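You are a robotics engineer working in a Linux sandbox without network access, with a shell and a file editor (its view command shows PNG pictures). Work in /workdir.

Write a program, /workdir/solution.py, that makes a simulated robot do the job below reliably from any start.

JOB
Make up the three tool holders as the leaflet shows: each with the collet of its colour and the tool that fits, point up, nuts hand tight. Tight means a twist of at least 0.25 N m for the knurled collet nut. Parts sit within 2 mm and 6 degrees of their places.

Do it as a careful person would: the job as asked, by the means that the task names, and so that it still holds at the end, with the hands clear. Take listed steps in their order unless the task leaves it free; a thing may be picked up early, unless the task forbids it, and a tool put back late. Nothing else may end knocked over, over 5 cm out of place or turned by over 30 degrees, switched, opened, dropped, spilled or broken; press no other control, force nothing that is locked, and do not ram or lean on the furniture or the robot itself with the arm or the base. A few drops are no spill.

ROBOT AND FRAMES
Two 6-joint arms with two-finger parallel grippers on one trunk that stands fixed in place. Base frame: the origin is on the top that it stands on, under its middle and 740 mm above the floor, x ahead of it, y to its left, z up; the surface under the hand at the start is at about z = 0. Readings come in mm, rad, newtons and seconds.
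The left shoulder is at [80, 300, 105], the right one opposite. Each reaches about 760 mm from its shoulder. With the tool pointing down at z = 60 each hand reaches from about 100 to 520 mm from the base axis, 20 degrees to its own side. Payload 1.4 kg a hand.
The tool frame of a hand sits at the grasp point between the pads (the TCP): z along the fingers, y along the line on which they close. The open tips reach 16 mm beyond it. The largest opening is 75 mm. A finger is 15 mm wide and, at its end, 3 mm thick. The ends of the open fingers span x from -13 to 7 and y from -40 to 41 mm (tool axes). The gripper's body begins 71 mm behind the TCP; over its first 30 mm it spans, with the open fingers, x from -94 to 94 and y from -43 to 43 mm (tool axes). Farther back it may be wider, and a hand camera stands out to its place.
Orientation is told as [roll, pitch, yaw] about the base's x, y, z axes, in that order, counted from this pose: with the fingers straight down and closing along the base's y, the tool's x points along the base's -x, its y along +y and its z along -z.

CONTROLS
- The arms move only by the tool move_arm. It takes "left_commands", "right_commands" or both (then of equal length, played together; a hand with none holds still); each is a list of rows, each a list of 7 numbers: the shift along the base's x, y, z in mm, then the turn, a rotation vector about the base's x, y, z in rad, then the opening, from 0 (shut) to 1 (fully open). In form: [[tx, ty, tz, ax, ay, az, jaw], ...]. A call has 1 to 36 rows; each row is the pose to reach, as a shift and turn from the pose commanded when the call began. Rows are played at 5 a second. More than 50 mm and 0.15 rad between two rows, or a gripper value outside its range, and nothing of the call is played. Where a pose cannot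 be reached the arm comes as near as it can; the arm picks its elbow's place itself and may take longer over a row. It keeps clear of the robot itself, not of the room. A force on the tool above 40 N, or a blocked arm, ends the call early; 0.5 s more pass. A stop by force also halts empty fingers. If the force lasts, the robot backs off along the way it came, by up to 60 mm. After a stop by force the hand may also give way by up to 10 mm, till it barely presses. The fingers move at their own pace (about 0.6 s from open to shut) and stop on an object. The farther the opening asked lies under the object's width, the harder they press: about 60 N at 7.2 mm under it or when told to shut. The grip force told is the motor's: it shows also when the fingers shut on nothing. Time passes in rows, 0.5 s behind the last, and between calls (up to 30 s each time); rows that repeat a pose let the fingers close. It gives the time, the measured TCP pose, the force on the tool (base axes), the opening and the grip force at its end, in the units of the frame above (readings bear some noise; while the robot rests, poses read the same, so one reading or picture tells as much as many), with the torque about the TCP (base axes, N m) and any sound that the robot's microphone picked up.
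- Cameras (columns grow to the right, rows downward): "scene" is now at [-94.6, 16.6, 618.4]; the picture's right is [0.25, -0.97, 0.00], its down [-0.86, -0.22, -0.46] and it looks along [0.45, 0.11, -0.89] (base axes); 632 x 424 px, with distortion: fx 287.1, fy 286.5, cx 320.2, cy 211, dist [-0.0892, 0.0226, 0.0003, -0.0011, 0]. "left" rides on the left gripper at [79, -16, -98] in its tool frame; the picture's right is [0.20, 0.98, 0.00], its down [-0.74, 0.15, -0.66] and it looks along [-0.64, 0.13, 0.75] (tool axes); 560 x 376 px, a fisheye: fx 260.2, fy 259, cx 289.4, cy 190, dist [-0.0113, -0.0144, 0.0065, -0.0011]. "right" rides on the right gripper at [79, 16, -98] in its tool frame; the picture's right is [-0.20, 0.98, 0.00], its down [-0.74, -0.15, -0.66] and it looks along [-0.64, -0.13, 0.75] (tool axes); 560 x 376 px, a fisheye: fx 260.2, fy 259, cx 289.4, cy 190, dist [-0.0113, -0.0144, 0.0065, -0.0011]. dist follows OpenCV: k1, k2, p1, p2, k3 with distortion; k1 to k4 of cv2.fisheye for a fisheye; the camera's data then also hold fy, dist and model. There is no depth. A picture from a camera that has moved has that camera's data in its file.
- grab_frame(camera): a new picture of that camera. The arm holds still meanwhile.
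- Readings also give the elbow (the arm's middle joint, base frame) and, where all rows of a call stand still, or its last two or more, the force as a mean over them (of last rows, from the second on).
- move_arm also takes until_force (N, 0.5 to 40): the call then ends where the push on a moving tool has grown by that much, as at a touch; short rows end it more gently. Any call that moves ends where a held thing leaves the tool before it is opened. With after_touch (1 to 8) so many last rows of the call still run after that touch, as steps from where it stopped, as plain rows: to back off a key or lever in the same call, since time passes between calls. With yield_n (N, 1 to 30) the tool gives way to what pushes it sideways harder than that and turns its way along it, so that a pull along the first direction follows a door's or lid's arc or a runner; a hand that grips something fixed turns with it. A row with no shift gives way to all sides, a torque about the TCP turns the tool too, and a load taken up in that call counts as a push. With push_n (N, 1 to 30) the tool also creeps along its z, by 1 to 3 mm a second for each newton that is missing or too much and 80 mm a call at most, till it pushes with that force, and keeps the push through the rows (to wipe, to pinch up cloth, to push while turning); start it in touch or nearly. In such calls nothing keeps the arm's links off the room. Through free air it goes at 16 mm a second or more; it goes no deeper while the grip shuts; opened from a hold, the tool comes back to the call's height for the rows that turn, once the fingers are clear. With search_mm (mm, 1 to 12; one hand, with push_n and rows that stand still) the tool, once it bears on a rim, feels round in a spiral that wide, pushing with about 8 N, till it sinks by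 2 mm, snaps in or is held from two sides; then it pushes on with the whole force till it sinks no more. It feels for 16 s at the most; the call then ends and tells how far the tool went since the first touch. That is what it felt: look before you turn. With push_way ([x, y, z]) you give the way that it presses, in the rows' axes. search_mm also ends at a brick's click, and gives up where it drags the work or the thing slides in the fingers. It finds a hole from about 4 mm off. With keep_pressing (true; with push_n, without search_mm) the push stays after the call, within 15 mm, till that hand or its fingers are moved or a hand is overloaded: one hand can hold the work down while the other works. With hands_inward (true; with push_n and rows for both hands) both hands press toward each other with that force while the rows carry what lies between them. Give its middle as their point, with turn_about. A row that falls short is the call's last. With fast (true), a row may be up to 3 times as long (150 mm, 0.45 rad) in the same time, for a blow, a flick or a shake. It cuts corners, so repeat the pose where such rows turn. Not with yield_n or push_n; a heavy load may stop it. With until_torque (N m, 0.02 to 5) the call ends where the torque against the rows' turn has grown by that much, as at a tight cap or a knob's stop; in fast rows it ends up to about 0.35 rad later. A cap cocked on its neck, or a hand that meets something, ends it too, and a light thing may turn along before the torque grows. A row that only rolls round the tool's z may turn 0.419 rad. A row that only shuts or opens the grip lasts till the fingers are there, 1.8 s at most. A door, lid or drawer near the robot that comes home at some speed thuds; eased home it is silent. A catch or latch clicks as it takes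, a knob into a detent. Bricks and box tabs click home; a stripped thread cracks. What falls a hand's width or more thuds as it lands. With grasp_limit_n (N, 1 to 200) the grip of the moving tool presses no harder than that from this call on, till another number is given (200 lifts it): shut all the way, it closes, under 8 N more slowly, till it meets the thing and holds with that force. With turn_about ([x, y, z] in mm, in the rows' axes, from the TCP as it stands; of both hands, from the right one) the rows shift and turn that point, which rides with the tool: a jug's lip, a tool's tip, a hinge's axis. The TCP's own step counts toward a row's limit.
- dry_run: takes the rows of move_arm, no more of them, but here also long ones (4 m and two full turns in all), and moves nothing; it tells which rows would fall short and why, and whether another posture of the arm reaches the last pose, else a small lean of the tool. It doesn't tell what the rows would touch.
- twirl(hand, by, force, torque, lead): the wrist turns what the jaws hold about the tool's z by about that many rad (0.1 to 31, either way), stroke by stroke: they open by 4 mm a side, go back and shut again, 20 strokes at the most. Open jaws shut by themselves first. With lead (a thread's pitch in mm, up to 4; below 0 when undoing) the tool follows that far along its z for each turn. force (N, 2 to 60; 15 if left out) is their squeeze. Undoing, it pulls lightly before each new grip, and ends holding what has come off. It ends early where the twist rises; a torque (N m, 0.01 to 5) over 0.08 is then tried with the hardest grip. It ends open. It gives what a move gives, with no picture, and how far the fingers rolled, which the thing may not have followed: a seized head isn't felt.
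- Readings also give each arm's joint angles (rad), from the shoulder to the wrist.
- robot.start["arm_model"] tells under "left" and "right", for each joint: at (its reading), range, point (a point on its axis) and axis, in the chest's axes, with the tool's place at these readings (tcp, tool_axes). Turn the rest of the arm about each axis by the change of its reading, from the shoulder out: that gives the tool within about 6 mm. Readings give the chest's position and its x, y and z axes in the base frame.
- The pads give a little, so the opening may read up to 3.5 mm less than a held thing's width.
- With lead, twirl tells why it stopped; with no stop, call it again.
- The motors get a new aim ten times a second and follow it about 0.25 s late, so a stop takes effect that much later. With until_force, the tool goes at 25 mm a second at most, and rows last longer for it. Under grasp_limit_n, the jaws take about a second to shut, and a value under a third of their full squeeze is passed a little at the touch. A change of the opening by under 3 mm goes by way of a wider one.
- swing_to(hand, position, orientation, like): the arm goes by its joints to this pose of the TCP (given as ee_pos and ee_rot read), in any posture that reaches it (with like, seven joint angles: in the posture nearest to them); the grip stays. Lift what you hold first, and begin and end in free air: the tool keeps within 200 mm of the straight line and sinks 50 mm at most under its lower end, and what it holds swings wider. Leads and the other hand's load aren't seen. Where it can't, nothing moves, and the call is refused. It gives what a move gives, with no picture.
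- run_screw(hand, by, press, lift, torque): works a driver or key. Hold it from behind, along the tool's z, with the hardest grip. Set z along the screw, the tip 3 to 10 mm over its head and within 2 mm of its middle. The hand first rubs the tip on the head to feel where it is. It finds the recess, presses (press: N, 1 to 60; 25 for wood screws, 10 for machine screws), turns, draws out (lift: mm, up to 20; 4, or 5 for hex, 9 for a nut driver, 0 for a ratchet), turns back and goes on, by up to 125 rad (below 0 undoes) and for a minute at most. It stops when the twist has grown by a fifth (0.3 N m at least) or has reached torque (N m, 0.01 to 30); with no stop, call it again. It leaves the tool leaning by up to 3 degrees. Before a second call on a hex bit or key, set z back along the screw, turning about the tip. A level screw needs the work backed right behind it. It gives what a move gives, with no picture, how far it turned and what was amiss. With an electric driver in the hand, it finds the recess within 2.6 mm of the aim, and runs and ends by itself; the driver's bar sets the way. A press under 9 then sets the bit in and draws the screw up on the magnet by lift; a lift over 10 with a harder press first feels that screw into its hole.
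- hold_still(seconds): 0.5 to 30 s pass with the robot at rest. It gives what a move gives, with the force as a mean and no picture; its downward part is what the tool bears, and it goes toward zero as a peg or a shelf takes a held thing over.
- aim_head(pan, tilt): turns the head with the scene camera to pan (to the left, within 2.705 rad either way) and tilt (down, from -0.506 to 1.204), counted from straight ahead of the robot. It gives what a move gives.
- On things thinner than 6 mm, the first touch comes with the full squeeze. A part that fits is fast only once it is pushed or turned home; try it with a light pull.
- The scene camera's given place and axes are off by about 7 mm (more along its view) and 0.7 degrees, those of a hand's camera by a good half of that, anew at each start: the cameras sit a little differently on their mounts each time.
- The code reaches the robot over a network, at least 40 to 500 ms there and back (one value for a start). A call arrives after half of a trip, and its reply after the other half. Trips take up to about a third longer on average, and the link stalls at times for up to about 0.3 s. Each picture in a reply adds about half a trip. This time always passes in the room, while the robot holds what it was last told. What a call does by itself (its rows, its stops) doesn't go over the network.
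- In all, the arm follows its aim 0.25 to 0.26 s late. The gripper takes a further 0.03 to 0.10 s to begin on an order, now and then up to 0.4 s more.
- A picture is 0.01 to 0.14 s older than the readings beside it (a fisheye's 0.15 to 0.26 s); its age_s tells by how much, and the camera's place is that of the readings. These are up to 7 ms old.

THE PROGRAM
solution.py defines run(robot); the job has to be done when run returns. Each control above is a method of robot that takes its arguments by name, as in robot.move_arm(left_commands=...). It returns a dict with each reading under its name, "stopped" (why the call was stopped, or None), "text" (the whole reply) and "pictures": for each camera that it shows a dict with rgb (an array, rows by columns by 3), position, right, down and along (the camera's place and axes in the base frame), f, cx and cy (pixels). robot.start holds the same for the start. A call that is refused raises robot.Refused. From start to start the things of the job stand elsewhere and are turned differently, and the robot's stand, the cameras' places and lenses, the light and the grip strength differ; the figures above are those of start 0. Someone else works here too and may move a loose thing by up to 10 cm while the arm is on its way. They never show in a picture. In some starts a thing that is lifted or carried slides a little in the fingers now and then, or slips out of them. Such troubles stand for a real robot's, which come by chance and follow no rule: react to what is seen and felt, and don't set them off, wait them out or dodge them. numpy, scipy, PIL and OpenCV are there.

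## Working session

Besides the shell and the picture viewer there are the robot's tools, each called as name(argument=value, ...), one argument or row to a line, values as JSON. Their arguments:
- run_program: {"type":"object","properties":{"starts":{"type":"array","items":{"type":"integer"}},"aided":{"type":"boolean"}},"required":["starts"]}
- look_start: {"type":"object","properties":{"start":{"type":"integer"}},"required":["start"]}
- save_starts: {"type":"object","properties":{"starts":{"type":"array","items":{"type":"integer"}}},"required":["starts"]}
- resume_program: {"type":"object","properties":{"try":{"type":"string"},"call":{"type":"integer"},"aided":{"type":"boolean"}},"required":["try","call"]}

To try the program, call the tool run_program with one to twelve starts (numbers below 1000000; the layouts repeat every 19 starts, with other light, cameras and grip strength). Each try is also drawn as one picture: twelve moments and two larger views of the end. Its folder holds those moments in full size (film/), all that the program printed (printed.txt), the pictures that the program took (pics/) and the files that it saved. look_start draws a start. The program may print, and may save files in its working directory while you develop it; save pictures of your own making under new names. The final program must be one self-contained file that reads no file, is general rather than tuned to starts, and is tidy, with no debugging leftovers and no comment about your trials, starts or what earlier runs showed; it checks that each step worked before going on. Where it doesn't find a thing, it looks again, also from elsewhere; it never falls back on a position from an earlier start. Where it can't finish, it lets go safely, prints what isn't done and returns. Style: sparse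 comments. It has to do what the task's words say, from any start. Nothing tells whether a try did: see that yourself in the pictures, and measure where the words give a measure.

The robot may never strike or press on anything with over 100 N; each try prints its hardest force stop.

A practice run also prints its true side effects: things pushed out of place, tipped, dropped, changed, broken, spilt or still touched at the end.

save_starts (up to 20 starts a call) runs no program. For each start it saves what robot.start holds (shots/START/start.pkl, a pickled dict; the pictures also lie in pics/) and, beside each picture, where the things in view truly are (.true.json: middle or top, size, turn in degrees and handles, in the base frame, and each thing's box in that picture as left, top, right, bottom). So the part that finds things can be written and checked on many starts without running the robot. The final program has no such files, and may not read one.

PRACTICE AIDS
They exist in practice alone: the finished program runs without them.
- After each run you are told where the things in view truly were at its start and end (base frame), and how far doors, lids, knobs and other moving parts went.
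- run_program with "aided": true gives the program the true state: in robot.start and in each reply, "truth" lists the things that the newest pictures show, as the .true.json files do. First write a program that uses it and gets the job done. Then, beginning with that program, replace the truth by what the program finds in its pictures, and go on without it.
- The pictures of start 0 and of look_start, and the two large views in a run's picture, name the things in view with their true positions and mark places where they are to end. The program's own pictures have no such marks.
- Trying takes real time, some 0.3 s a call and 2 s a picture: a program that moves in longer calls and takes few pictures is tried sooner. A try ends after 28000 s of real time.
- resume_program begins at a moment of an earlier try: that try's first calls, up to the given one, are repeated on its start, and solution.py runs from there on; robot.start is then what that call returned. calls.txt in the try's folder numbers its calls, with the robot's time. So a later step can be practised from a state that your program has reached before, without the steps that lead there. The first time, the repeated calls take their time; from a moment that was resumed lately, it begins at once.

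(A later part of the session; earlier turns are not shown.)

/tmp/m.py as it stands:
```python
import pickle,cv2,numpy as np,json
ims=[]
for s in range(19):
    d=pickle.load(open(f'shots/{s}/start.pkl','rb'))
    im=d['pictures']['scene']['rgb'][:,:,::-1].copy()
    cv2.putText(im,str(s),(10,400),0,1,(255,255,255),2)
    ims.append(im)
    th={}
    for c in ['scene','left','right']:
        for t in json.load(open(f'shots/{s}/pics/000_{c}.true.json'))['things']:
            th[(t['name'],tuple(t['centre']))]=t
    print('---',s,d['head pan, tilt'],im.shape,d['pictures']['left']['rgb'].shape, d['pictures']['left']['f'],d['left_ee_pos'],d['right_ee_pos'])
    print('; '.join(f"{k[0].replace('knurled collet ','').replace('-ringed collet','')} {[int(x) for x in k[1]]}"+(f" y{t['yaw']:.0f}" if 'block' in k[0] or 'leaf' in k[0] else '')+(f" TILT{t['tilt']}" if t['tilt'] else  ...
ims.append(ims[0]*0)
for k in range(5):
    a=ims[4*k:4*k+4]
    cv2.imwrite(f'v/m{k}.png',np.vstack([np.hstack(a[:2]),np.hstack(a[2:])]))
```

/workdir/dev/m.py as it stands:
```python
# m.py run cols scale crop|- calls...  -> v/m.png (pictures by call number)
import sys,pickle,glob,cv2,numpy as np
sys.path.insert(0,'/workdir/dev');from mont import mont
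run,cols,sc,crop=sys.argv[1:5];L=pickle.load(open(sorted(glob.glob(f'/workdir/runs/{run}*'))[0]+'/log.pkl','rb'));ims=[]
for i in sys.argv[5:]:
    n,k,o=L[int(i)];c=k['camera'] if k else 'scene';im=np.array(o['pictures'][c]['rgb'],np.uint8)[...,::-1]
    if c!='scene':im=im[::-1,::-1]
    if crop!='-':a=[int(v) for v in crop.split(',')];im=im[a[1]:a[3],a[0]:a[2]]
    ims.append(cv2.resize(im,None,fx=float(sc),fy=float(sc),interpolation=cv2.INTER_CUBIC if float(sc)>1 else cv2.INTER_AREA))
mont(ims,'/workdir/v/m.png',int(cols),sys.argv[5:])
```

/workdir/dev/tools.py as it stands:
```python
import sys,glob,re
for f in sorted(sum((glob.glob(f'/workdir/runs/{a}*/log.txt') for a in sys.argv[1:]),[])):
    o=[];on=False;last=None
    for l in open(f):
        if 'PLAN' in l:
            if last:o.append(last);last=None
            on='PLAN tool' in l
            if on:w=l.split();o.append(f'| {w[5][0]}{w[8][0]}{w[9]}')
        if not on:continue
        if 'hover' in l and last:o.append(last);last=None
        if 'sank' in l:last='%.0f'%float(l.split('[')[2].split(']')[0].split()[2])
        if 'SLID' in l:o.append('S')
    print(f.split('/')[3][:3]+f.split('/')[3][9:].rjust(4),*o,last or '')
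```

run_program(
  starts=[5,8,20,52,42,53,63,30,35,36,37,47],
)

```text
start 5: the program ran to its end; ended at 1091 s after 576 calls; force stops 0; side effects: none; picture: runs/020_start5/film.png
truly, at the start (base frame, mm): red-ringed collet middle [434.0, -99.0, 17.0], turned 179.0 degrees; thin end mill middle [327.0, -430.0, 37.0], turned -64.0 degrees; yellow-ringed collet middle [97.0, 130.0, 17.0], turned -161.0 degrees; spotting drill middle [278.0, -329.0, 41.0], turned -64.0 degrees; blue-ringed collet middle [337.0, 305.0, 17.0], turned 10.0 degrees; thick end mill middle [303.0, -380.0, 46.0], turned -64.0 degrees; knurled collet nut middle [437.0, 271.0, 11.0], turned -74.0 degrees; knurled collet nut middle [184.0, -60.0, 11.0], turned 169.0 degrees; knurled collet nut middle [511.0, -363.0, 11.0], turned 106.0 degrees; tool block middle [303.0, -380.0, 13.0], turned -64.0 degrees; collet block middle [285.0, 190.0, 9.0], turned -90.0 degrees; magnifying glass middle [670.0, 360.0, 9.0], turned -70.0 degrees; leaflet middle [591.0, -6.0, 133.0], turned -98.0 degrees; calculator middle [670.0, -580.0, 10.0], turned -102.0 degrees
truly, at the end (base frame, mm): red-ringed collet middle [310.0, 0.0, 94.0], turned 172.0 degrees; thin end mill middle [310.0, 0.0, 110.0], turned 15.0 degrees; yellow-ringed collet middle [310.0, -100.0, 94.0], turned -173.0 degrees; spotting drill middle [310.0, -100.0, 114.0], turned -41.0 degrees; blue-ringed collet middle [310.0, -200.0, 94.0], turned -73.0 degrees; thick end mill middle [310.0, -200.0, 119.0], turned -14.0 degrees; knurled collet nut middle [310.0, 0.0, 100.0], turned -148.0 degrees; knurled collet nut middle [310.0, -100.0, 100.0], turned 125.0 degrees; knurled collet nut middle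 [310.0, -200.0, 100.0], turned 119.0 degrees; tool block middle [302.0, -380.0, 13.0], turned -64.0 degrees
[90] regard 0.68 [-0.16 -0.07 -2.36] SLID 
[361] TIGHT 26.03 0.99
[460] TIGHT 25.66 0.73
[571] TIGHT 25.58 0.73

start 8: the program ran to its end; ended at 990 s after 584 calls; force stops 0; side effects: none; picture: runs/020_start8/film.png
truly, at the start (base frame, mm): red-ringed collet middle [394.0, 102.0, 17.0], turned -128.0 degrees; yellow-ringed collet middle [182.0, -132.0, 17.0], turned 129.0 degrees; spotting drill middle [164.0, -319.0, 41.0], turned -78.0 degrees; blue-ringed collet middle [379.0, 204.0, 17.0], turned -121.0 degrees; knurled collet nut middle [386.0, 330.0, 11.0], turned 38.0 degrees; knurled collet nut middle [162.0, 141.0, 11.0], turned 52.0 degrees; knurled collet nut middle [444.0, -359.0, 11.0], turned 10.0 degrees; collet block middle [285.0, 190.0, 9.0], turned -90.0 degrees; tool block middle [175.0, -374.0, 13.0], turned -78.0 degrees; magnifying glass middle [670.0, 360.0, 9.0], turned -70.0 degrees; leaflet middle [633.0, -38.0, 133.0], turned -93.0 degrees; calculator middle [670.0, -580.0, 10.0], turned -102.0 degrees
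truly, at the end (base frame, mm): red-ringed collet middle [310.0, 0.0, 94.0], turned -141.0 degrees; thin end mill middle [310.0, 0.0, 110.0], turned 54.0 degrees; yellow-ringed collet middle [310.0, -100.0, 94.0], turned 129.0 degrees; spotting drill middle [310.0, -100.0, 114.0], turned -18.0 degrees; blue-ringed collet middle [310.0, -200.0, 94.0], turned -166.0 degrees; thick end mill middle [310.0, -200.0, 119.0], turned 18.0 degrees; knurled collet nut middle [310.0, 0.0, 100.0], turned -24.0 degrees; knurled collet nut middle [310.0, -100.0, 100.0], turned -10.0 degrees; knurled collet nut middle [310.0, -200.0, 100.0], turned 26.0 degrees; tool block middle [175.0, -374.0, 13.0], turned -78.0 degrees; collet block middle [285.0, 190.0, 9.0], turned -90.0 degrees
[91] regard 0.68 [-0.12  0.29 -2.26] SLID 
[101] regard 0.63 [-0.03 -0.11 -2.05] SLID 
[251] TROUBLE nut red it stands elsewhere
[368] TIGHT 25.72 0.61
[466] TIGHT 25.89 0.96
[578] TIGHT 25.63 0.62

start 20: the program ran to its end; ended at 1103 s after 595 calls; force stops 0; side effects: none; picture: runs/020_start20/film.png
truly, at the start (base frame, mm): red-ringed collet middle [155.0, -57.0, 17.0], turned -158.0 degrees; thin end mill middle [217.0, -340.0, 37.0], turned -70.0 degrees; yellow-ringed collet middle [391.0, 65.0, 17.0], turned -151.0 degrees; spotting drill middle [180.0, -234.0, 41.0], turned -70.0 degrees; blue-ringed collet middle [395.0, -31.0, 17.0], turned 67.0 degrees; thick end mill middle [199.0, -287.0, 46.0], turned -70.0 degrees; knurled collet nut middle [540.0, 249.0, 11.0], turned -62.0 degrees; knurled collet nut middle [369.0, 256.0, 11.0], turned 27.0 degrees; knurled collet nut middle [382.0, -238.0, 11.0], turned 159.0 degrees; collet block middle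 [285.0, 190.0, 9.0], turned -90.0 degrees; tool block middle [199.0, -287.0, 13.0], turned -70.0 degrees; leaflet middle [600.0, -141.0, 133.0], turned -72.0 degrees; magnifying glass middle [670.0, 360.0, 9.0], turned -70.0 degrees; calculator middle [670.0, -580.0, 10.0], turned -102.0 degrees
truly, at the end (base frame, mm): red-ringed collet middle [310.0, 0.0, 94.0], turned 180.0 degrees; thin end mill middle [310.0, 0.0, 110.0], turned 26.0 degrees; yellow-ringed collet middle [310.0, -101.0, 94.0], turned 178.0 degrees; spotting drill middle [310.0, -101.0, 114.0], turned -22.0 degrees; blue-ringed collet middle [310.0, -200.0, 94.0], turned 140.0 degrees; thick end mill middle [310.0, -200.0, 119.0], turned -10.0 degrees; knurled collet nut middle [310.0, -100.0, 100.0], turned -119.0 degrees; knurled collet nut middle [310.0, 0.0, 100.0], turned -35.0 degrees; knurled collet nut middle [310.0, -200.0, 100.0], turned 151.0 degrees; tool block middle [199.0, -287.0, 13.0], turned -70.0 degrees
[50] TROUBLE collet yellow it stands elsewhere
[335] TIGHT 25.55 0.96
[363] TROUBLE nut yellow it slipped out of the fingers
[481] TIGHT 25.70 0.77
[590] TIGHT 25.64 0.67

start 52: the program ran to its end; ended at 1052 s after 517 calls; force stops 0; side effects: none; picture: runs/020_start52/film.png
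truly, at the start (base frame, mm): red-ringed collet middle [371.0, 163.0, 17.0], turned 30.0 degrees; thin end mill middle [375.0, -537.0, 37.0], turned -53.0 degrees; yellow-ringed collet middle [130.0, 33.0, 17.0], turned -121.0 degrees; spotting drill middle [308.0, -447.0, 41.0], turned -53.0 degrees; blue-ringed collet middle [462.0, -70.0, 17.0], turned 73.0 degrees; thick end mill middle [341.0, -492.0, 46.0], turned -53.0 degrees; knurled collet nut middle [424.0, -145.0, 11.0], turned -31.0 degrees; knurled collet nut middle [394.0, 74.0, 11.0], turned -128.0 degrees; knurled collet nut middle [154.0, -190.0, 11.0], turned 149.0 degrees; tool block middle [341.0, -492.0, 13.0], turned -53.0 degrees; collet block middle [285.0, 140.0, 9.0], turned -90.0 degrees; magnifying glass middle [670.0, 310.0, 9.0], turned -70.0 degrees; leaflet middle [625.0, -64.0, 133.0], turned -95.0 degrees
truly, at the end (base frame, mm): red-ringed collet middle [310.0, -50.0, 94.0], turned 0.0 degrees; thin end mill middle [310.0, -50.0, 110.0], turned 43.0 degrees; yellow-ringed collet middle [310.0, -150.0, 94.0], turned -171.0 degrees; spotting drill middle [310.0, -150.0, 114.0], turned 8.0 degrees; blue-ringed collet middle [310.0, -250.0, 94.0], turned 59.0 degrees; thick end mill middle [309.0, -250.0, 119.0], turned -5.0 degrees; knurled collet nut middle [310.0, -150.0, 100.0], turned -102.0 degrees; knurled collet nut middle [310.0, -50.0, 100.0], turned -171.0 degrees; knurled collet nut middle [310.0, -250.0, 100.0], turned 141.0 degrees; tool block middle [342.0, -492.0, 13.0], turned -53.0 degrees
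[315] TIGHT 25.52 0.60
[414] TIGHT 25.79 0.86
[512] TIGHT 25.54 0.63

start 42: the program ran to its end; ended at 1014 s after 565 calls; force stops 0; side effects: none; picture: runs/020_start42/film.png
truly, at the start (base frame, mm): red-ringed collet middle [96.0, 77.0, 17.0], turned 76.0 degrees; thin end mill middle [262.0, -448.0, 37.0], turned -125.0 degrees; yellow-ringed collet middle [428.0, 222.0, 17.0], turned 41.0 degrees; spotting drill middle [326.0, -356.0, 41.0], turned -125.0 degrees; blue-ringed collet middle [157.0, 79.0, 17.0], turned 6.0 degrees; thick end mill middle [294.0, -402.0, 46.0], turned -125.0 degrees; knurled collet nut middle [374.0, 54.0, 11.0], turned 179.0 degrees; knurled collet nut middle [320.0, 328.0, 11.0], turned 161.0 degrees; knurled collet nut middle [426.0, -166.0, 11.0], turned -111.0 degrees; tool block middle [294.0, -402.0, 13.0], turned -125.0 degrees; collet block middle [285.0, 190.0, 9.0], turned -90.0 degrees; magnifying glass middle [670.0, 360.0, 9.0], turned -70.0 degrees; leaflet middle [642.0, -107.0, 133.0], turned -105.0 degrees; calculator middle [670.0, -580.0, 10.0], turned -102.0 degrees
truly, at the end (base frame, mm): red-ringed collet middle [310.0, 0.0, 94.0], turned 34.0 degrees; thin end mill middle [310.0, 0.0, 110.0], turned -41.0 degrees; yellow-ringed collet middle [310.0, -100.0, 94.0], turned -9.0 degrees; spotting drill middle [310.0, -99.0, 114.0], turned -53.0 degrees; blue-ringed collet middle [310.0, -200.0, 94.0], turned -42.0 degrees; thick end mill middle [310.0, -200.0, 119.0], turned -76.0 degrees; knurled collet nut middle [310.0, -100.0, 100.0], turned 180.0 degrees; knurled collet nut middle [310.0, 0.0, 100.0], turned 86.0 degrees; knurled collet nut middle [310.0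, -200.0, 100.0], turned -169.0 degrees; tool block middle [294.0, -402.0, 13.0], turned -125.0 degrees
[346] TIGHT 25.79 1.10
[449] TIGHT 25.71 0.78
[559] TIGHT 25.67 0.62

start 53: the program ran to its end; ended at 1280 s after 637 calls; force stops 0; side effects: none; picture: runs/020_start53/film.png
truly, at the start (base frame, mm): red-ringed collet middle [393.0, -179.0, 17.0], turned -168.0 degrees; thin end mill middle [207.0, -383.0, 37.0], turned -64.0 degrees; yellow-ringed collet middle [375.0, 207.0, 17.0], turned 29.0 degrees; spotting drill middle [158.0, -282.0, 41.0], turned -64.0 degrees; blue-ringed collet middle [460.0, 270.0, 17.0], turned -16.0 degrees; thick end mill middle [182.0, -332.0, 46.0], turned -64.0 degrees; knurled collet nut middle [406.0, -90.0, 11.0], turned 48.0 degrees; knurled collet nut middle [218.0, -94.0, 11.0], turned 149.0 degrees; knurled collet nut middle [401.0, -435.0, 11.0], turned -43.0 degrees; collet block middle [285.0, 190.0, 9.0], turned -90.0 degrees; tool block middle [182.0, -332.0, 13.0], turned -64.0 degrees; leaflet middle [623.0, -149.0, 133.0], turned -78.0 degrees; magnifying glass middle [670.0, 360.0, 9.0], turned -70.0 degrees; calculator middle [670.0, -580.0, 10.0], turned -102.0 degrees
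truly, at the end (base frame, mm): red-ringed collet middle [310.0, 0.0, 94.0], turned 180.0 degrees; thin end mill middle [310.0, 0.0, 110.0], turned 56.0 degrees; yellow-ringed collet middle [310.0, -100.0, 94.0], turned -22.0 degrees; spotting drill middle [310.0, -100.0, 114.0], turned -13.0 degrees; blue-ringed collet middle [310.0, -200.0, 94.0], turned -36.0 degrees; thick end mill middle [310.0, -201.0, 119.0], turned 20.0 degrees; knurled collet nut middle [310.0, 0.0, 100.0], turned 67.0 degrees; knurled collet nut middle [310.0, -100.0, 100.0], turned 146.0 degrees; knurled collet nut middle [310.0, -200.0, 100.0], turned -23.0 degrees; tool block middle [182.0, -332.0, 13.0], turned -64.0 degrees; collet block middle [285.0, 190.0, 9.0], turned -90.0 degrees
[365] TIGHT 25.56 0.88
[518] TIGHT 25.55 0.62
[632] TIGHT 25.48 0.63

start 63: the program ran to its end; ended at 1016 s after 558 calls; force stops 0; side effects: none; picture: runs/020_start63/film.png
truly, at the start (base frame, mm): red-ringed collet middle [438.0, -41.0, 17.0], turned -42.0 degrees; thin end mill middle [245.0, -621.0, 37.0], turned -84.0 degrees; yellow-ringed collet middle [407.0, 25.0, 17.0], turned 171.0 degrees; spotting drill middle [234.0, -510.0, 41.0], turned -84.0 degrees; blue-ringed collet middle [164.0, 46.0, 17.0], turned -100.0 degrees; thick end mill middle [240.0, -565.0, 46.0], turned -84.0 degrees; knurled collet nut middle [368.0, -77.0, 11.0], turned -106.0 degrees; knurled collet nut middle [160.0, -255.0, 11.0], turned 26.0 degrees; knurled collet nut middle [74.0, -565.0, 11.0], turned 76.0 degrees; leaflet middle [586.0, -370.0, 133.0], turned -94.0 degrees; magnifying glass middle [620.0, 210.0, 9.0], turned -70.0 degrees; collet block middle [235.0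, 40.0, 9.0], turned -90.0 degrees; tool block middle [240.0, -565.0, 13.0], turned -84.0 degrees
truly, at the end (base frame, mm): red-ringed collet middle [263.0, -147.0, 109.0], turned -44.0 degrees; thin end mill middle [245.0, -621.0, 37.0], turned -84.0 degrees; yellow-ringed collet middle [260.0, -250.0, 94.0], turned 135.0 degrees; spotting drill middle [260.0, -250.0, 114.0], turned -13.0 degrees; thick end mill middle [260.0, -350.0, 119.0], turned -36.0 degrees; knurled collet nut middle [260.0, -250.0, 100.0], turned -124.0 degrees; knurled collet nut middle [160.0, -255.0, 11.0], turned 26.0 degrees; knurled collet nut middle [260.0, -350.0, 100.0], turned 118.0 degrees; tool block middle [240.0, -565.0, 13.0], turned -84.0 degrees
[90] TROUBLE collet red it is not on the holder
[93] TROUBLE collet red it is not where it was
[96] TROUBLE collet red it is not where it was
[150] TROUBLE collet red the collet for the red holder is nowhere to be seen
[276] TROUBLE nut yellow it is out of reach
[379] TIGHT 25.62 0.65
[485] TIGHT 26.04 1.23
[486] TROUBLE nut blue a move was refused: row 1 steps farther than a row can; nothing moved
[499] TIGHT 26.09 0.61
[557] TROUBLE collet red the collet for the red holder is nowhere to be seen
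[558] Not done: the red holder, from its collet on (the collet for the red holder is nowhere to be seen).

start 30: the program ran to its end; ended at 1189 s after 538 calls; force stops 0; side effects: none; picture: runs/020_start30/film.png
truly, at the start (base frame, mm): red-ringed collet middle [411.0, -169.0, 17.0], turned 171.0 degrees; yellow-ringed collet middle [217.0, 76.0, 17.0], turned 168.0 degrees; spotting drill middle [223.0, -302.0, 41.0], turned -112.0 degrees; blue-ringed collet middle [390.0, 297.0, 17.0], turned 31.0 degrees; thick end mill middle [202.0, -354.0, 46.0], turned -112.0 degrees; knurled collet nut middle [207.0, -31.0, 11.0], turned 80.0 degrees; knurled collet nut middle [403.0, -51.0, 11.0], turned -80.0 degrees; knurled collet nut middle [165.0, -104.0, 11.0], turned 158.0 degrees; collet block middle [285.0, 190.0, 9.0], turned -90.0 degrees; tool block middle [202.0, -354.0, 13.0], turned -112.0 degrees; magnifying glass middle [670.0, 360.0, 9.0], turned -70.0 degrees; leaflet middle [657.0, -118.0, 133.0], turned -97.0 degrees; calculator middle [670.0, -580.0, 10.0], turned -102.0 degrees
truly, at the end (base frame, mm): red-ringed collet middle [310.0, 0.0, 94.0], turned 158.0 degrees; thin end mill middle [310.0, 0.0, 110.0], turned -51.0 degrees; yellow-ringed collet middle [310.0, -100.0, 94.0], turned 144.0 degrees; spotting drill middle [310.0, -101.0, 114.0], turned -28.0 degrees; blue-ringed collet middle [310.0, -200.0, 94.0], turned -16.0 degrees; thick end mill middle [310.0, -200.0, 119.0], turned -28.0 degrees; knurled collet nut middle [310.0, 0.0, 100.0], turned 72.0 degrees; knurled collet nut middle [310.0, -100.0, 100.0], turned -131.0 degrees; knurled collet nut middle [310.0, -200.0, 100.0], turned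 109.0 degrees; tool block middle [202.0, -354.0, 13.0], turned -112.0 degrees
[327] TIGHT 25.69 0.67
[437] TIGHT 25.95 0.93
[533] TIGHT 25.85 0.97

start 35: the program ran to its end; ended at 977 s after 518 calls; force stops 0; side effects: none; picture: runs/020_start35/film.png
truly, at the start (base frame, mm): red-ringed collet middle [426.0, -172.0, 17.0], turned -149.0 degrees; thin end mill middle [142.0, -480.0, 37.0], turned -97.0 degrees; yellow-ringed collet middle [438.0, -49.0, 17.0], turned -155.0 degrees; blue-ringed collet middle [538.0, 57.0, 17.0], turned -25.0 degrees; thick end mill middle [149.0, -424.0, 46.0], turned -97.0 degrees; knurled collet nut middle [167.0, 40.0, 11.0], turned -83.0 degrees; knurled collet nut middle [191.0, -56.0, 11.0], turned 77.0 degrees; knurled collet nut middle [400.0, -315.0, 11.0], turned -109.0 degrees; collet block middle [285.0, 140.0, 9.0], turned -90.0 degrees; leaflet middle [601.0, -208.0, 133.0], turned -99.0 degrees; tool block middle [149.0, -424.0, 13.0], turned -97.0 degrees; magnifying glass middle [670.0, 310.0, 9.0], turned -70.0 degrees
truly, at the end (base frame, mm): thin end mill middle [142.0, -480.0, 37.0], turned -98.0 degrees; yellow-ringed collet middle [310.0, -150.0, 94.0], turned -167.0 degrees; spotting drill middle [310.0, -150.0, 114.0], turned -2.0 degrees; blue-ringed collet middle [310.0, -250.0, 94.0], turned -34.0 degrees; thick end mill middle [309.0, -250.0, 119.0], turned -1.0 degrees; knurled collet nut middle [167.0, 40.0, 11.0], turned -83.0 degrees; knurled collet nut middle [310.0, -150.0, 100.0], turned 16.0 degrees; knurled collet nut middle [310.0, -250.0, 100.0], turned -129.0 degrees; tool block middle [149.0, -424.0, 13.0], turned -98.0 degrees
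[32] TROUBLE collet red it slipped out of the fingers
[82] TROUBLE collet red the collet for the red holder is nowhere to be seen
[359] TIGHT 25.88 1.06
[463] TIGHT 25.61 0.71
[517] TROUBLE collet red the collet for the red holder is nowhere to be seen
[518] Not done: the red holder, from its collet on (the collet for the red holder is nowhere to be seen).

start 36: the program ran to its end; ended at 1174 s after 586 calls; force stops 0; side effects: none; picture: runs/020_start36/film.png
truly, at the start (base frame, mm): red-ringed collet middle [249.0, -29.0, 17.0], turned -161.0 degrees; thin end mill middle [198.0, -334.0, 37.0], turned -80.0 degrees; yellow-ringed collet middle [552.0, 73.0, 17.0], turned -121.0 degrees; spotting drill middle [178.0, -224.0, 41.0], turned -80.0 degrees; blue-ringed collet middle [419.0, -99.0, 17.0], turned -171.0 degrees; thick end mill middle [188.0, -279.0, 46.0], turned -80.0 degrees; knurled collet nut middle [266.0, 359.0, 11.0], turned 97.0 degrees; knurled collet nut middle [396.0, 129.0, 11.0], turned 130.0 degrees; knurled collet nut middle [389.0, -334.0, 11.0], turned -164.0 degrees; collet block middle [285.0, 190.0, 9.0], turned -90.0 degrees; leaflet middle [614.0, -210.0, 133.0], turned -100.0 degrees; tool block middle [188.0, -279.0, 13.0], turned -80.0 degrees; magnifying glass middle [670.0, 360.0, 9.0], turned -70.0 degrees; calculator middle [670.0, -580.0, 10.0], turned -102.0 degrees
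truly, at the end (base frame, mm): red-ringed collet middle [310.0, 0.0, 94.0], turned 146.0 degrees; thin end mill middle [310.0, 0.0, 110.0], turned 29.0 degrees; yellow-ringed collet middle [310.0, -100.0, 94.0], turned -156.0 degrees; spotting drill middle [310.0, -100.0, 114.0], turned -43.0 degrees; blue-ringed collet middle [310.0, -200.0, 94.0], turned 142.0 degrees; thick end mill middle [310.0, -201.0, 119.0], turned -19.0 degrees; knurled collet nut middle [310.0, 0.0, 100.0], turned 7.0 degrees; knurled collet nut middle [310.0, -100.0, 100.0], turned 77.0 degrees; knurled collet nut middle [310.0, -200.0, 100.0], turned -162.0 degrees; tool block middle [188.0, -279.0, 13.0], turned -80.0 degrees
[349] TIGHT 25.61 0.64
[468] TIGHT 25.48 0.69
[581] TIGHT 25.63 0.62

start 37: the program ran to its end; ended at 1007 s after 525 calls; force stops 0; side effects: none; picture: runs/020_start37/film.png
truly, at the start (base frame, mm): red-ringed collet middle [336.0, 317.0, 17.0], turned 119.0 degrees; thin end mill middle [166.0, -446.0, 37.0], turned -93.0 degrees; yellow-ringed collet middle [182.0, -100.0, 17.0], turned 100.0 degrees; blue-ringed collet middle [417.0, -37.0, 17.0], turned 31.0 degrees; knurled collet nut middle [468.0, 188.0, 11.0], turned 174.0 degrees; knurled collet nut middle [124.0, -93.0, 11.0], turned -100.0 degrees; knurled collet nut middle [447.0, -94.0, 11.0], turned 82.0 degrees; collet block middle [285.0, 190.0, 9.0], turned -90.0 degrees; tool block middle [170.0, -390.0, 13.0], turned -93.0 degrees; magnifying glass middle [670.0, 360.0, 9.0], turned -70.0 degrees; leaflet middle [653.0, -94.0, 133.0], turned -83.0 degrees; calculator middle [670.0, -580.0, 10.0], turned -102.0 degrees
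truly, at the end (base frame, mm): red-ringed collet middle [310.0, 0.0, 94.0], turned 70.0 degrees; thin end mill middle [310.0, 0.0, 110.0], turned 27.0 degrees; yellow-ringed collet middle [310.0, -100.0, 94.0], turned 120.0 degrees; spotting drill middle [309.0, -100.0, 114.0], turned -9.0 degrees; blue-ringed collet middle [310.0, -200.0, 94.0], turned -23.0 degrees; thick end mill middle [310.0, -200.0, 119.0], turned 2.0 degrees; knurled collet nut middle [310.0, 0.0, 100.0], turned 122.0 degrees; knurled collet nut middle [310.0, -100.0, 100.0], turned -130.0 degrees; knurled collet nut middle [310.0, -200.0, 100.0], turned 41.0 degrees; tool block middle [171.0, -390.0, 13.0], turned -94.0 degrees
[324] TIGHT 25.74 0.61
[426] TIGHT 25.41 0.66
[520] TIGHT 25.55 0.65

start 47: the program ran to its end; ended at 1097 s after 562 calls; force stops 0; side effects: none; picture: runs/020_start47/film.png
truly, at the start (base frame, mm): red-ringed collet middle [154.0, 238.0, 17.0], turned -108.0 degrees; yellow-ringed collet middle [317.0, 185.0, 17.0], turned 157.0 degrees; spotting drill middle [160.0, -285.0, 41.0], turned -72.0 degrees; blue-ringed collet middle [120.0, -106.0, 17.0], turned 175.0 degrees; knurled collet nut middle [397.0, 154.0, 11.0], turned 88.0 degrees; knurled collet nut middle [339.0, 76.0, 11.0], turned 180.0 degrees; knurled collet nut middle [394.0, -207.0, 11.0], turned 156.0 degrees; collet block middle [235.0, 190.0, 9.0], turned -90.0 degrees; leaflet middle [553.0, -119.0, 133.0], turned -86.0 degrees; tool block middle [177.0, -338.0, 13.0], turned -72.0 degrees; magnifying glass middle [620.0, 360.0, 9.0], turned -70.0 degrees; calculator middle [620.0, -580.0, 10.0], turned -102.0 degrees
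truly, at the end (base frame, mm): red-ringed collet middle [260.0, 0.0, 94.0], turned -71.0 degrees; thin end mill middle [260.0, 0.0, 110.0], turned 72.0 degrees; yellow-ringed collet middle [260.0, -100.0, 94.0], turned 95.0 degrees; spotting drill middle [260.0, -100.0, 114.0], turned 109.0 degrees; blue-ringed collet middle [260.0, -200.0, 94.0], turned 143.0 degrees; thick end mill middle [260.0, -201.0, 119.0], turned 13.0 degrees; knurled collet nut middle [260.0, 0.0, 100.0], turned 34.0 degrees; knurled collet nut middle [260.0, -100.0, 100.0], turned -169.0 degrees; knurled collet nut middle [260.0, -200.0, 100.0], turned 122.0 degrees; tool block middle [177.0, -338.0, 13.0], turned -72.0 degrees; collet block middle [235.0, 190.0, 9.0], turned -90.0 degrees
[49] TROUBLE collet yellow it stands elsewhere
[340] TIGHT 25.70 0.62
[452] TIGHT 25.66 0.88
[557] TIGHT 25.60 0.77
```

```bash
cd /workdir; cp -r src /tmp/src_020; python3 dev/tools.py 020; dev/p 020_start63 20 92 '  >' | cut -c1-110 | head -90; dev/p 020_start63 480 500 | cut -c1-110;  dev/p 020_start35 26 36 | cut -c1-110
```

```text
020  20 | rr0.35 80 | yr0.35 79 | br0.35 79 
020  30 | rr0.35 81 | yr0.20 79 | br0.35 79 
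020  35 | yr0.35 80 | br0.35 80 
020  36 | rr0.35 111 81 | yr0.35 78 | br0.35 80 
020  37 | rr0.35 80 | yr0.35 79 | br0.35 110 79 
020  42 | rr0.35 82 | yr0.35 80 | br0.35 78 
020  47 | rr0.35 79 | yr0.20 79 | br0.35 111 110 79 
020   5 | rr0.35 82 | yr0.35 79 | br0.35 78 
020  52 | rr0.35 80 | yr0.35 78 | br0.35 80 
020  53 | rr0.35 78 | yl1.00 81 | br0.35 79 
020  63 | yr0.35 79 | br0.35 79 
020   8 | rr0.35 111 80 | yl1.00 80 | br0.35 79 
[20] glance 0.77 276 [-3.7  1.  -4.6] [ 0.1 -0.  -0. ]
[21] glance 0.77 276 [-3.7  1.  -4.6] [ 0.1 -0.  -0. ]
[21] PLAN collet red 0.01 right 0.20 0.63 [426.89 -51.47   0.07] None
[23] look 0.00 0 [0. 0. 0.] [0. 0. 0.]
[27] look 0.00 0 [0. 0. 0.] [0. 0. 0.]
[27] measure collet red 0.53 [0.65 1.87 0.21] 
[33] look 0.00 0 [0. 0. 0.] [0. 0. 0.]
[33] measure collet red 0.45 [0.84 0.01 0.22] 
[35] look 0.00 0 [0. 0. 0.] [0. 0. 0.]
[35] regard 0.54 [ 0.05 -0.1   0.05]  
[37] look 0.62 713 [-1.9  0.8 -1. ] [-0.3 -0.3 -0.2]
[37] regard 0.49 [ 0.02 -0.13  0.02]  
[40] look 0.65 749 [-0.4  0.5 -0.2] [-0.2 -0.2  0. ]
[40] regard 0.49 [-0.01 -0.   -0.01]  
[40] hover (0, 0, 0) [ -0.82  -0.42 103.7 ] [1.2 1.1 0.9]
[41]   sank [-0.65 -0.28 96.77] [ 1.  -0.1  6.6]
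[42]   sank [ 8.    6.41 90.29] [0.8 0.6 5.7]
[46] look 0.65 757 [-0.8  0.2 -0.5] [-0.2 -0.2 -0.1]
[46] regard 0.18 [-0.09 -0.1  -0.08]  
[49] look 0.64 739 [-0.  -0.1 -0.5] [-0.1 -0.1 -0.2]
[49] regard 0.17 [-0.16  0.01 -0.15]  
[49] hover (0, 0, 0) [  0.45  -0.72 102.78] [ 1.3  0.9 -0.8]
[50]   sank [ 0.57  0.49 94.42] [1.9 0.8 1.6]
[51]   sank [ 7.87  6.26 89.53] [2.3 1.  3.7]
[55] look 0.65 747 [-0.7  0.3 -0.3] [-0.1 -0.1 -0.1]
[55] regard 0.19 [-0.21  0.05 -0.2 ]  
[55] hover (0.4, 0, 0) [ -0.46  -0.32 102.7 ] [-2.2 -0.6 -3. ]
[56]   sank [ 0.79  0.31 93.81] [0.  0.7 0.1]
[57]   sank [ 7.12  5.8  89.67] [2.  1.7 4.1]
[61] look 0.64 731 [ 0.2 -0.1 -0.5] [-0.1 -0.2 -0.1]
[61] regard 0.23 [-0.22  0.03 -0.21]  
[61] hover (-0.4, 0, 0) [ -0.22  -0.57 102.45] [1.4 1.2 0. ]
[62]   sank [ 1.22  1.02 93.79] [2.5 1.  1.4]
[63]   sank [ 6.64  4.97 90.98] [0.9 0.9 1.9]
[66] look 0.65 748 [-0.  -0.  -0.2] [-0.  -0.1 -0. ]
[66] regard 0.23 [-0.01 -0.03 -0.01]  
[68] look 0.64 739 [-0.1 -0.2 -0.2] [-0.  -0.1 -0. ]
[68] regard 0.23 [-0.   -0.04  0.  ]  
[68] hover (1.2, 0, 0) [  0.4    0.3  103.56] [-0.9 -0.9 -1.2]
[69]   sank [ 0.29  0.77 93.29] [0.6 0.7 0.4]
[70]   sank [ 6.42  5.44 88.98] [2.2 0.8 3. ]
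[75] look 0.64 742 [-0.2 -0.2 -0. ] [-0.1 -0.1 -0. ]
[75] regard 0.23 [-0.04  0.05 -0.04]  
[80] look 0.65 746 [-0.   0.2 -0.3] [-0.1 -0.2 -0. ]
[80] regard 0.22 [0.04 0.05 0.04]  
[80] hover (-1.2, 0, 0) [ -1.52  -0.86 102.86] [-0.2  0.5 -0.4]
[81]   sank [-0.48 -0.11 94.96] [0.5 0.9 0.9]
[82]   sank [ 3.86  3.03 92.56] [1.3 0.8 5.5]
[86] look 0.60 618 [ 0.   0.4 -0.1] [ 0.  -0.1  0. ]
[86] check collet red 0.22 0.00 [-0.07  0.01 -4.15] 
[88] look 0.52 244 [ 0.1  0.7 -0.1] [0.1 0.1 0.3]
[88] check collet red 0.26 0.00 [-0.01 -0.06 -4.14] 
[90] look 0.59 459 [-0.   0.2  0.1] [ 0.1 -0.1 -0.1]
[90] check collet red 0.18 0.00 [ 0.01 -0.04 -5.68] 
[90] TROUBLE collet red it is not on the holder
[91] glance 0.74 214 [-3.   1.  -3.8] [ 0.1  0.  -0.1]
[91] PLAN collet red 0.63 right 0.20 0.00 [ 319.55 -176.12   -0.04] None
[480]   twist 0.44 0.39 0.49 [ 1.5 -0.8  2.5]
[481]   twist 0.30 0.36 0.44 [-2.4  2.   1.7]
[482]   twist 0.18 0.33 0.40 [-1.2  0.2  2.7]
[483]   twist 0.22 0.30 0.37 [-2.9  1.8  0.2]
[484]   stroke 25.87 0.41 [0.2 0.1 2.6] [ 1.82  0.13 90.14]
[485]   twist 1.23 0.17 0.20 [-3.2  4.5  0.2]
[485]   stroke 26.04 1.23 [-3.2  4.5  0.2] [ 1.1  -0.68 90.05]
[485] TIGHT 26.04 1.23
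[486] REFUSED row 1 steps farther than a row can; nothing moved
[486] TROUBLE nut blue a move was refused: row 1 steps farther than a row can; nothing moved
[486] strokes right 0.00 1.09 -1.71
[488] look 0.59 517 [-0.  -0.2 -0.4] [ 0. -0.  0.]
[496]   > stopped in row 5 (right hand): the torque grew by the amount asked; the commanded pose is now the me
[496]   twist 0.00 1.03 1.06 [0.4 0.6 0.5]
[497]   twist 0.10 1.00 1.05 [ 2.9 -1.4  2.7]
[498]   twist 0.34 0.97 1.05 [ 1.4 -1.5  2.1]
[499]   twist 0.61 0.94 1.05 [-1.   0.   1.2]
[499]   stroke 26.09 0.61 [-1.   0.   1.2] [ 0.71 -0.56 89.08]
[499] TIGHT 26.09 0.61
[26] look 0.63 606 [-0.8 -0.   0.1] [ 0.   0.1 -0.2]
[26] measure collet red 0.55 [-0.25 -0.12 -0.45] 
[29] look 0.61 549 [-0.1  1.3 -1. ] [0.2 0.2 0.1]
[29] measure collet red 0.44 [-0.18 -0.16 -0.18] 
[31] look 0.66 618 [-0.2  0.7 -0.2] [-0.1  0.1  0.1]
[31] regard 0.50 [0.01 0.01 0.01]  
[32]   > stopped in row 7 (right hand): the held thing left the tool; the commanded pose is now the measured o
[32] TROUBLE collet red it slipped out of the fingers
[33] glance 0.73 338 [ 0.2  0.2 -1.7] [ 0.1 -0.2 -0. ]
[35] glance 0.75 346 [-0.7 -0.2 -2.5] [ 0.1 -0.2 -0. ]
[36] glance 0.75 346 [-0.7 -0.2 -2.4] [ 0.1 -0.2 -0. ]
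```

```bash
cd /workdir; python3 dev/m.py 020_start63 5 1.3 130,60,430,340 23 27 33 35 37 40 46 80 86 88; cp v/m.png v/m1.png; grep -n "look\|glance" runs/020_start35/log.txt | sed -n '18,30p' | cut -c1-40;  python3 dev/m.py 020_start35 3 1 - 21 31 33 35 38 41
```

```text
24:[36] glance 0.75 346 [-0.7 -0.2 -2.4]
25:[38] look 0.64 34 [0. 0. 0.] [0. 0. 0
26:[39] glance 0.74 305 [-0.5 -0.5 -2.3]
27:[40] glance 0.75 306 [-0.5 -0.6 -2.4]
28:[42] look 0.74 678 [ 0.2  1.5 -0.7] [
29:[43] glance 0.90 19 [0. 0. 0.] [0. 0.
30:[46] look 0.74 122 [ 1.  -1.2 -0.1] [
31:[47] glance 0.75 347 [-0.6 -0.  -2.6]
32:[49] look 0.72 141 [ 0.5 -0.4  0. ] [
33:[50] glance 0.74 331 [-0.5  1.2 -4.3]
34:[53] look 0.00 0 [0. 0. 0.] [0. 0. 0.
35:[54] glance 0.76 353 [-0.8  0.1 -3.2]
36:[56] look 0.71 361 [ 0.9 -0.2 -0.5] [Traceback (most recent call last):
  File "/workdir/dev/m.py", line 6, in <module>
    n,k,o=L[int(i)];c=k['camera'] if k else 'scene';im=np.array(o['pictures'][c]['rgb'],np.uint8)[...,::-1]
                      ~^^^^^^^^^^
KeyError: 'camera'
```

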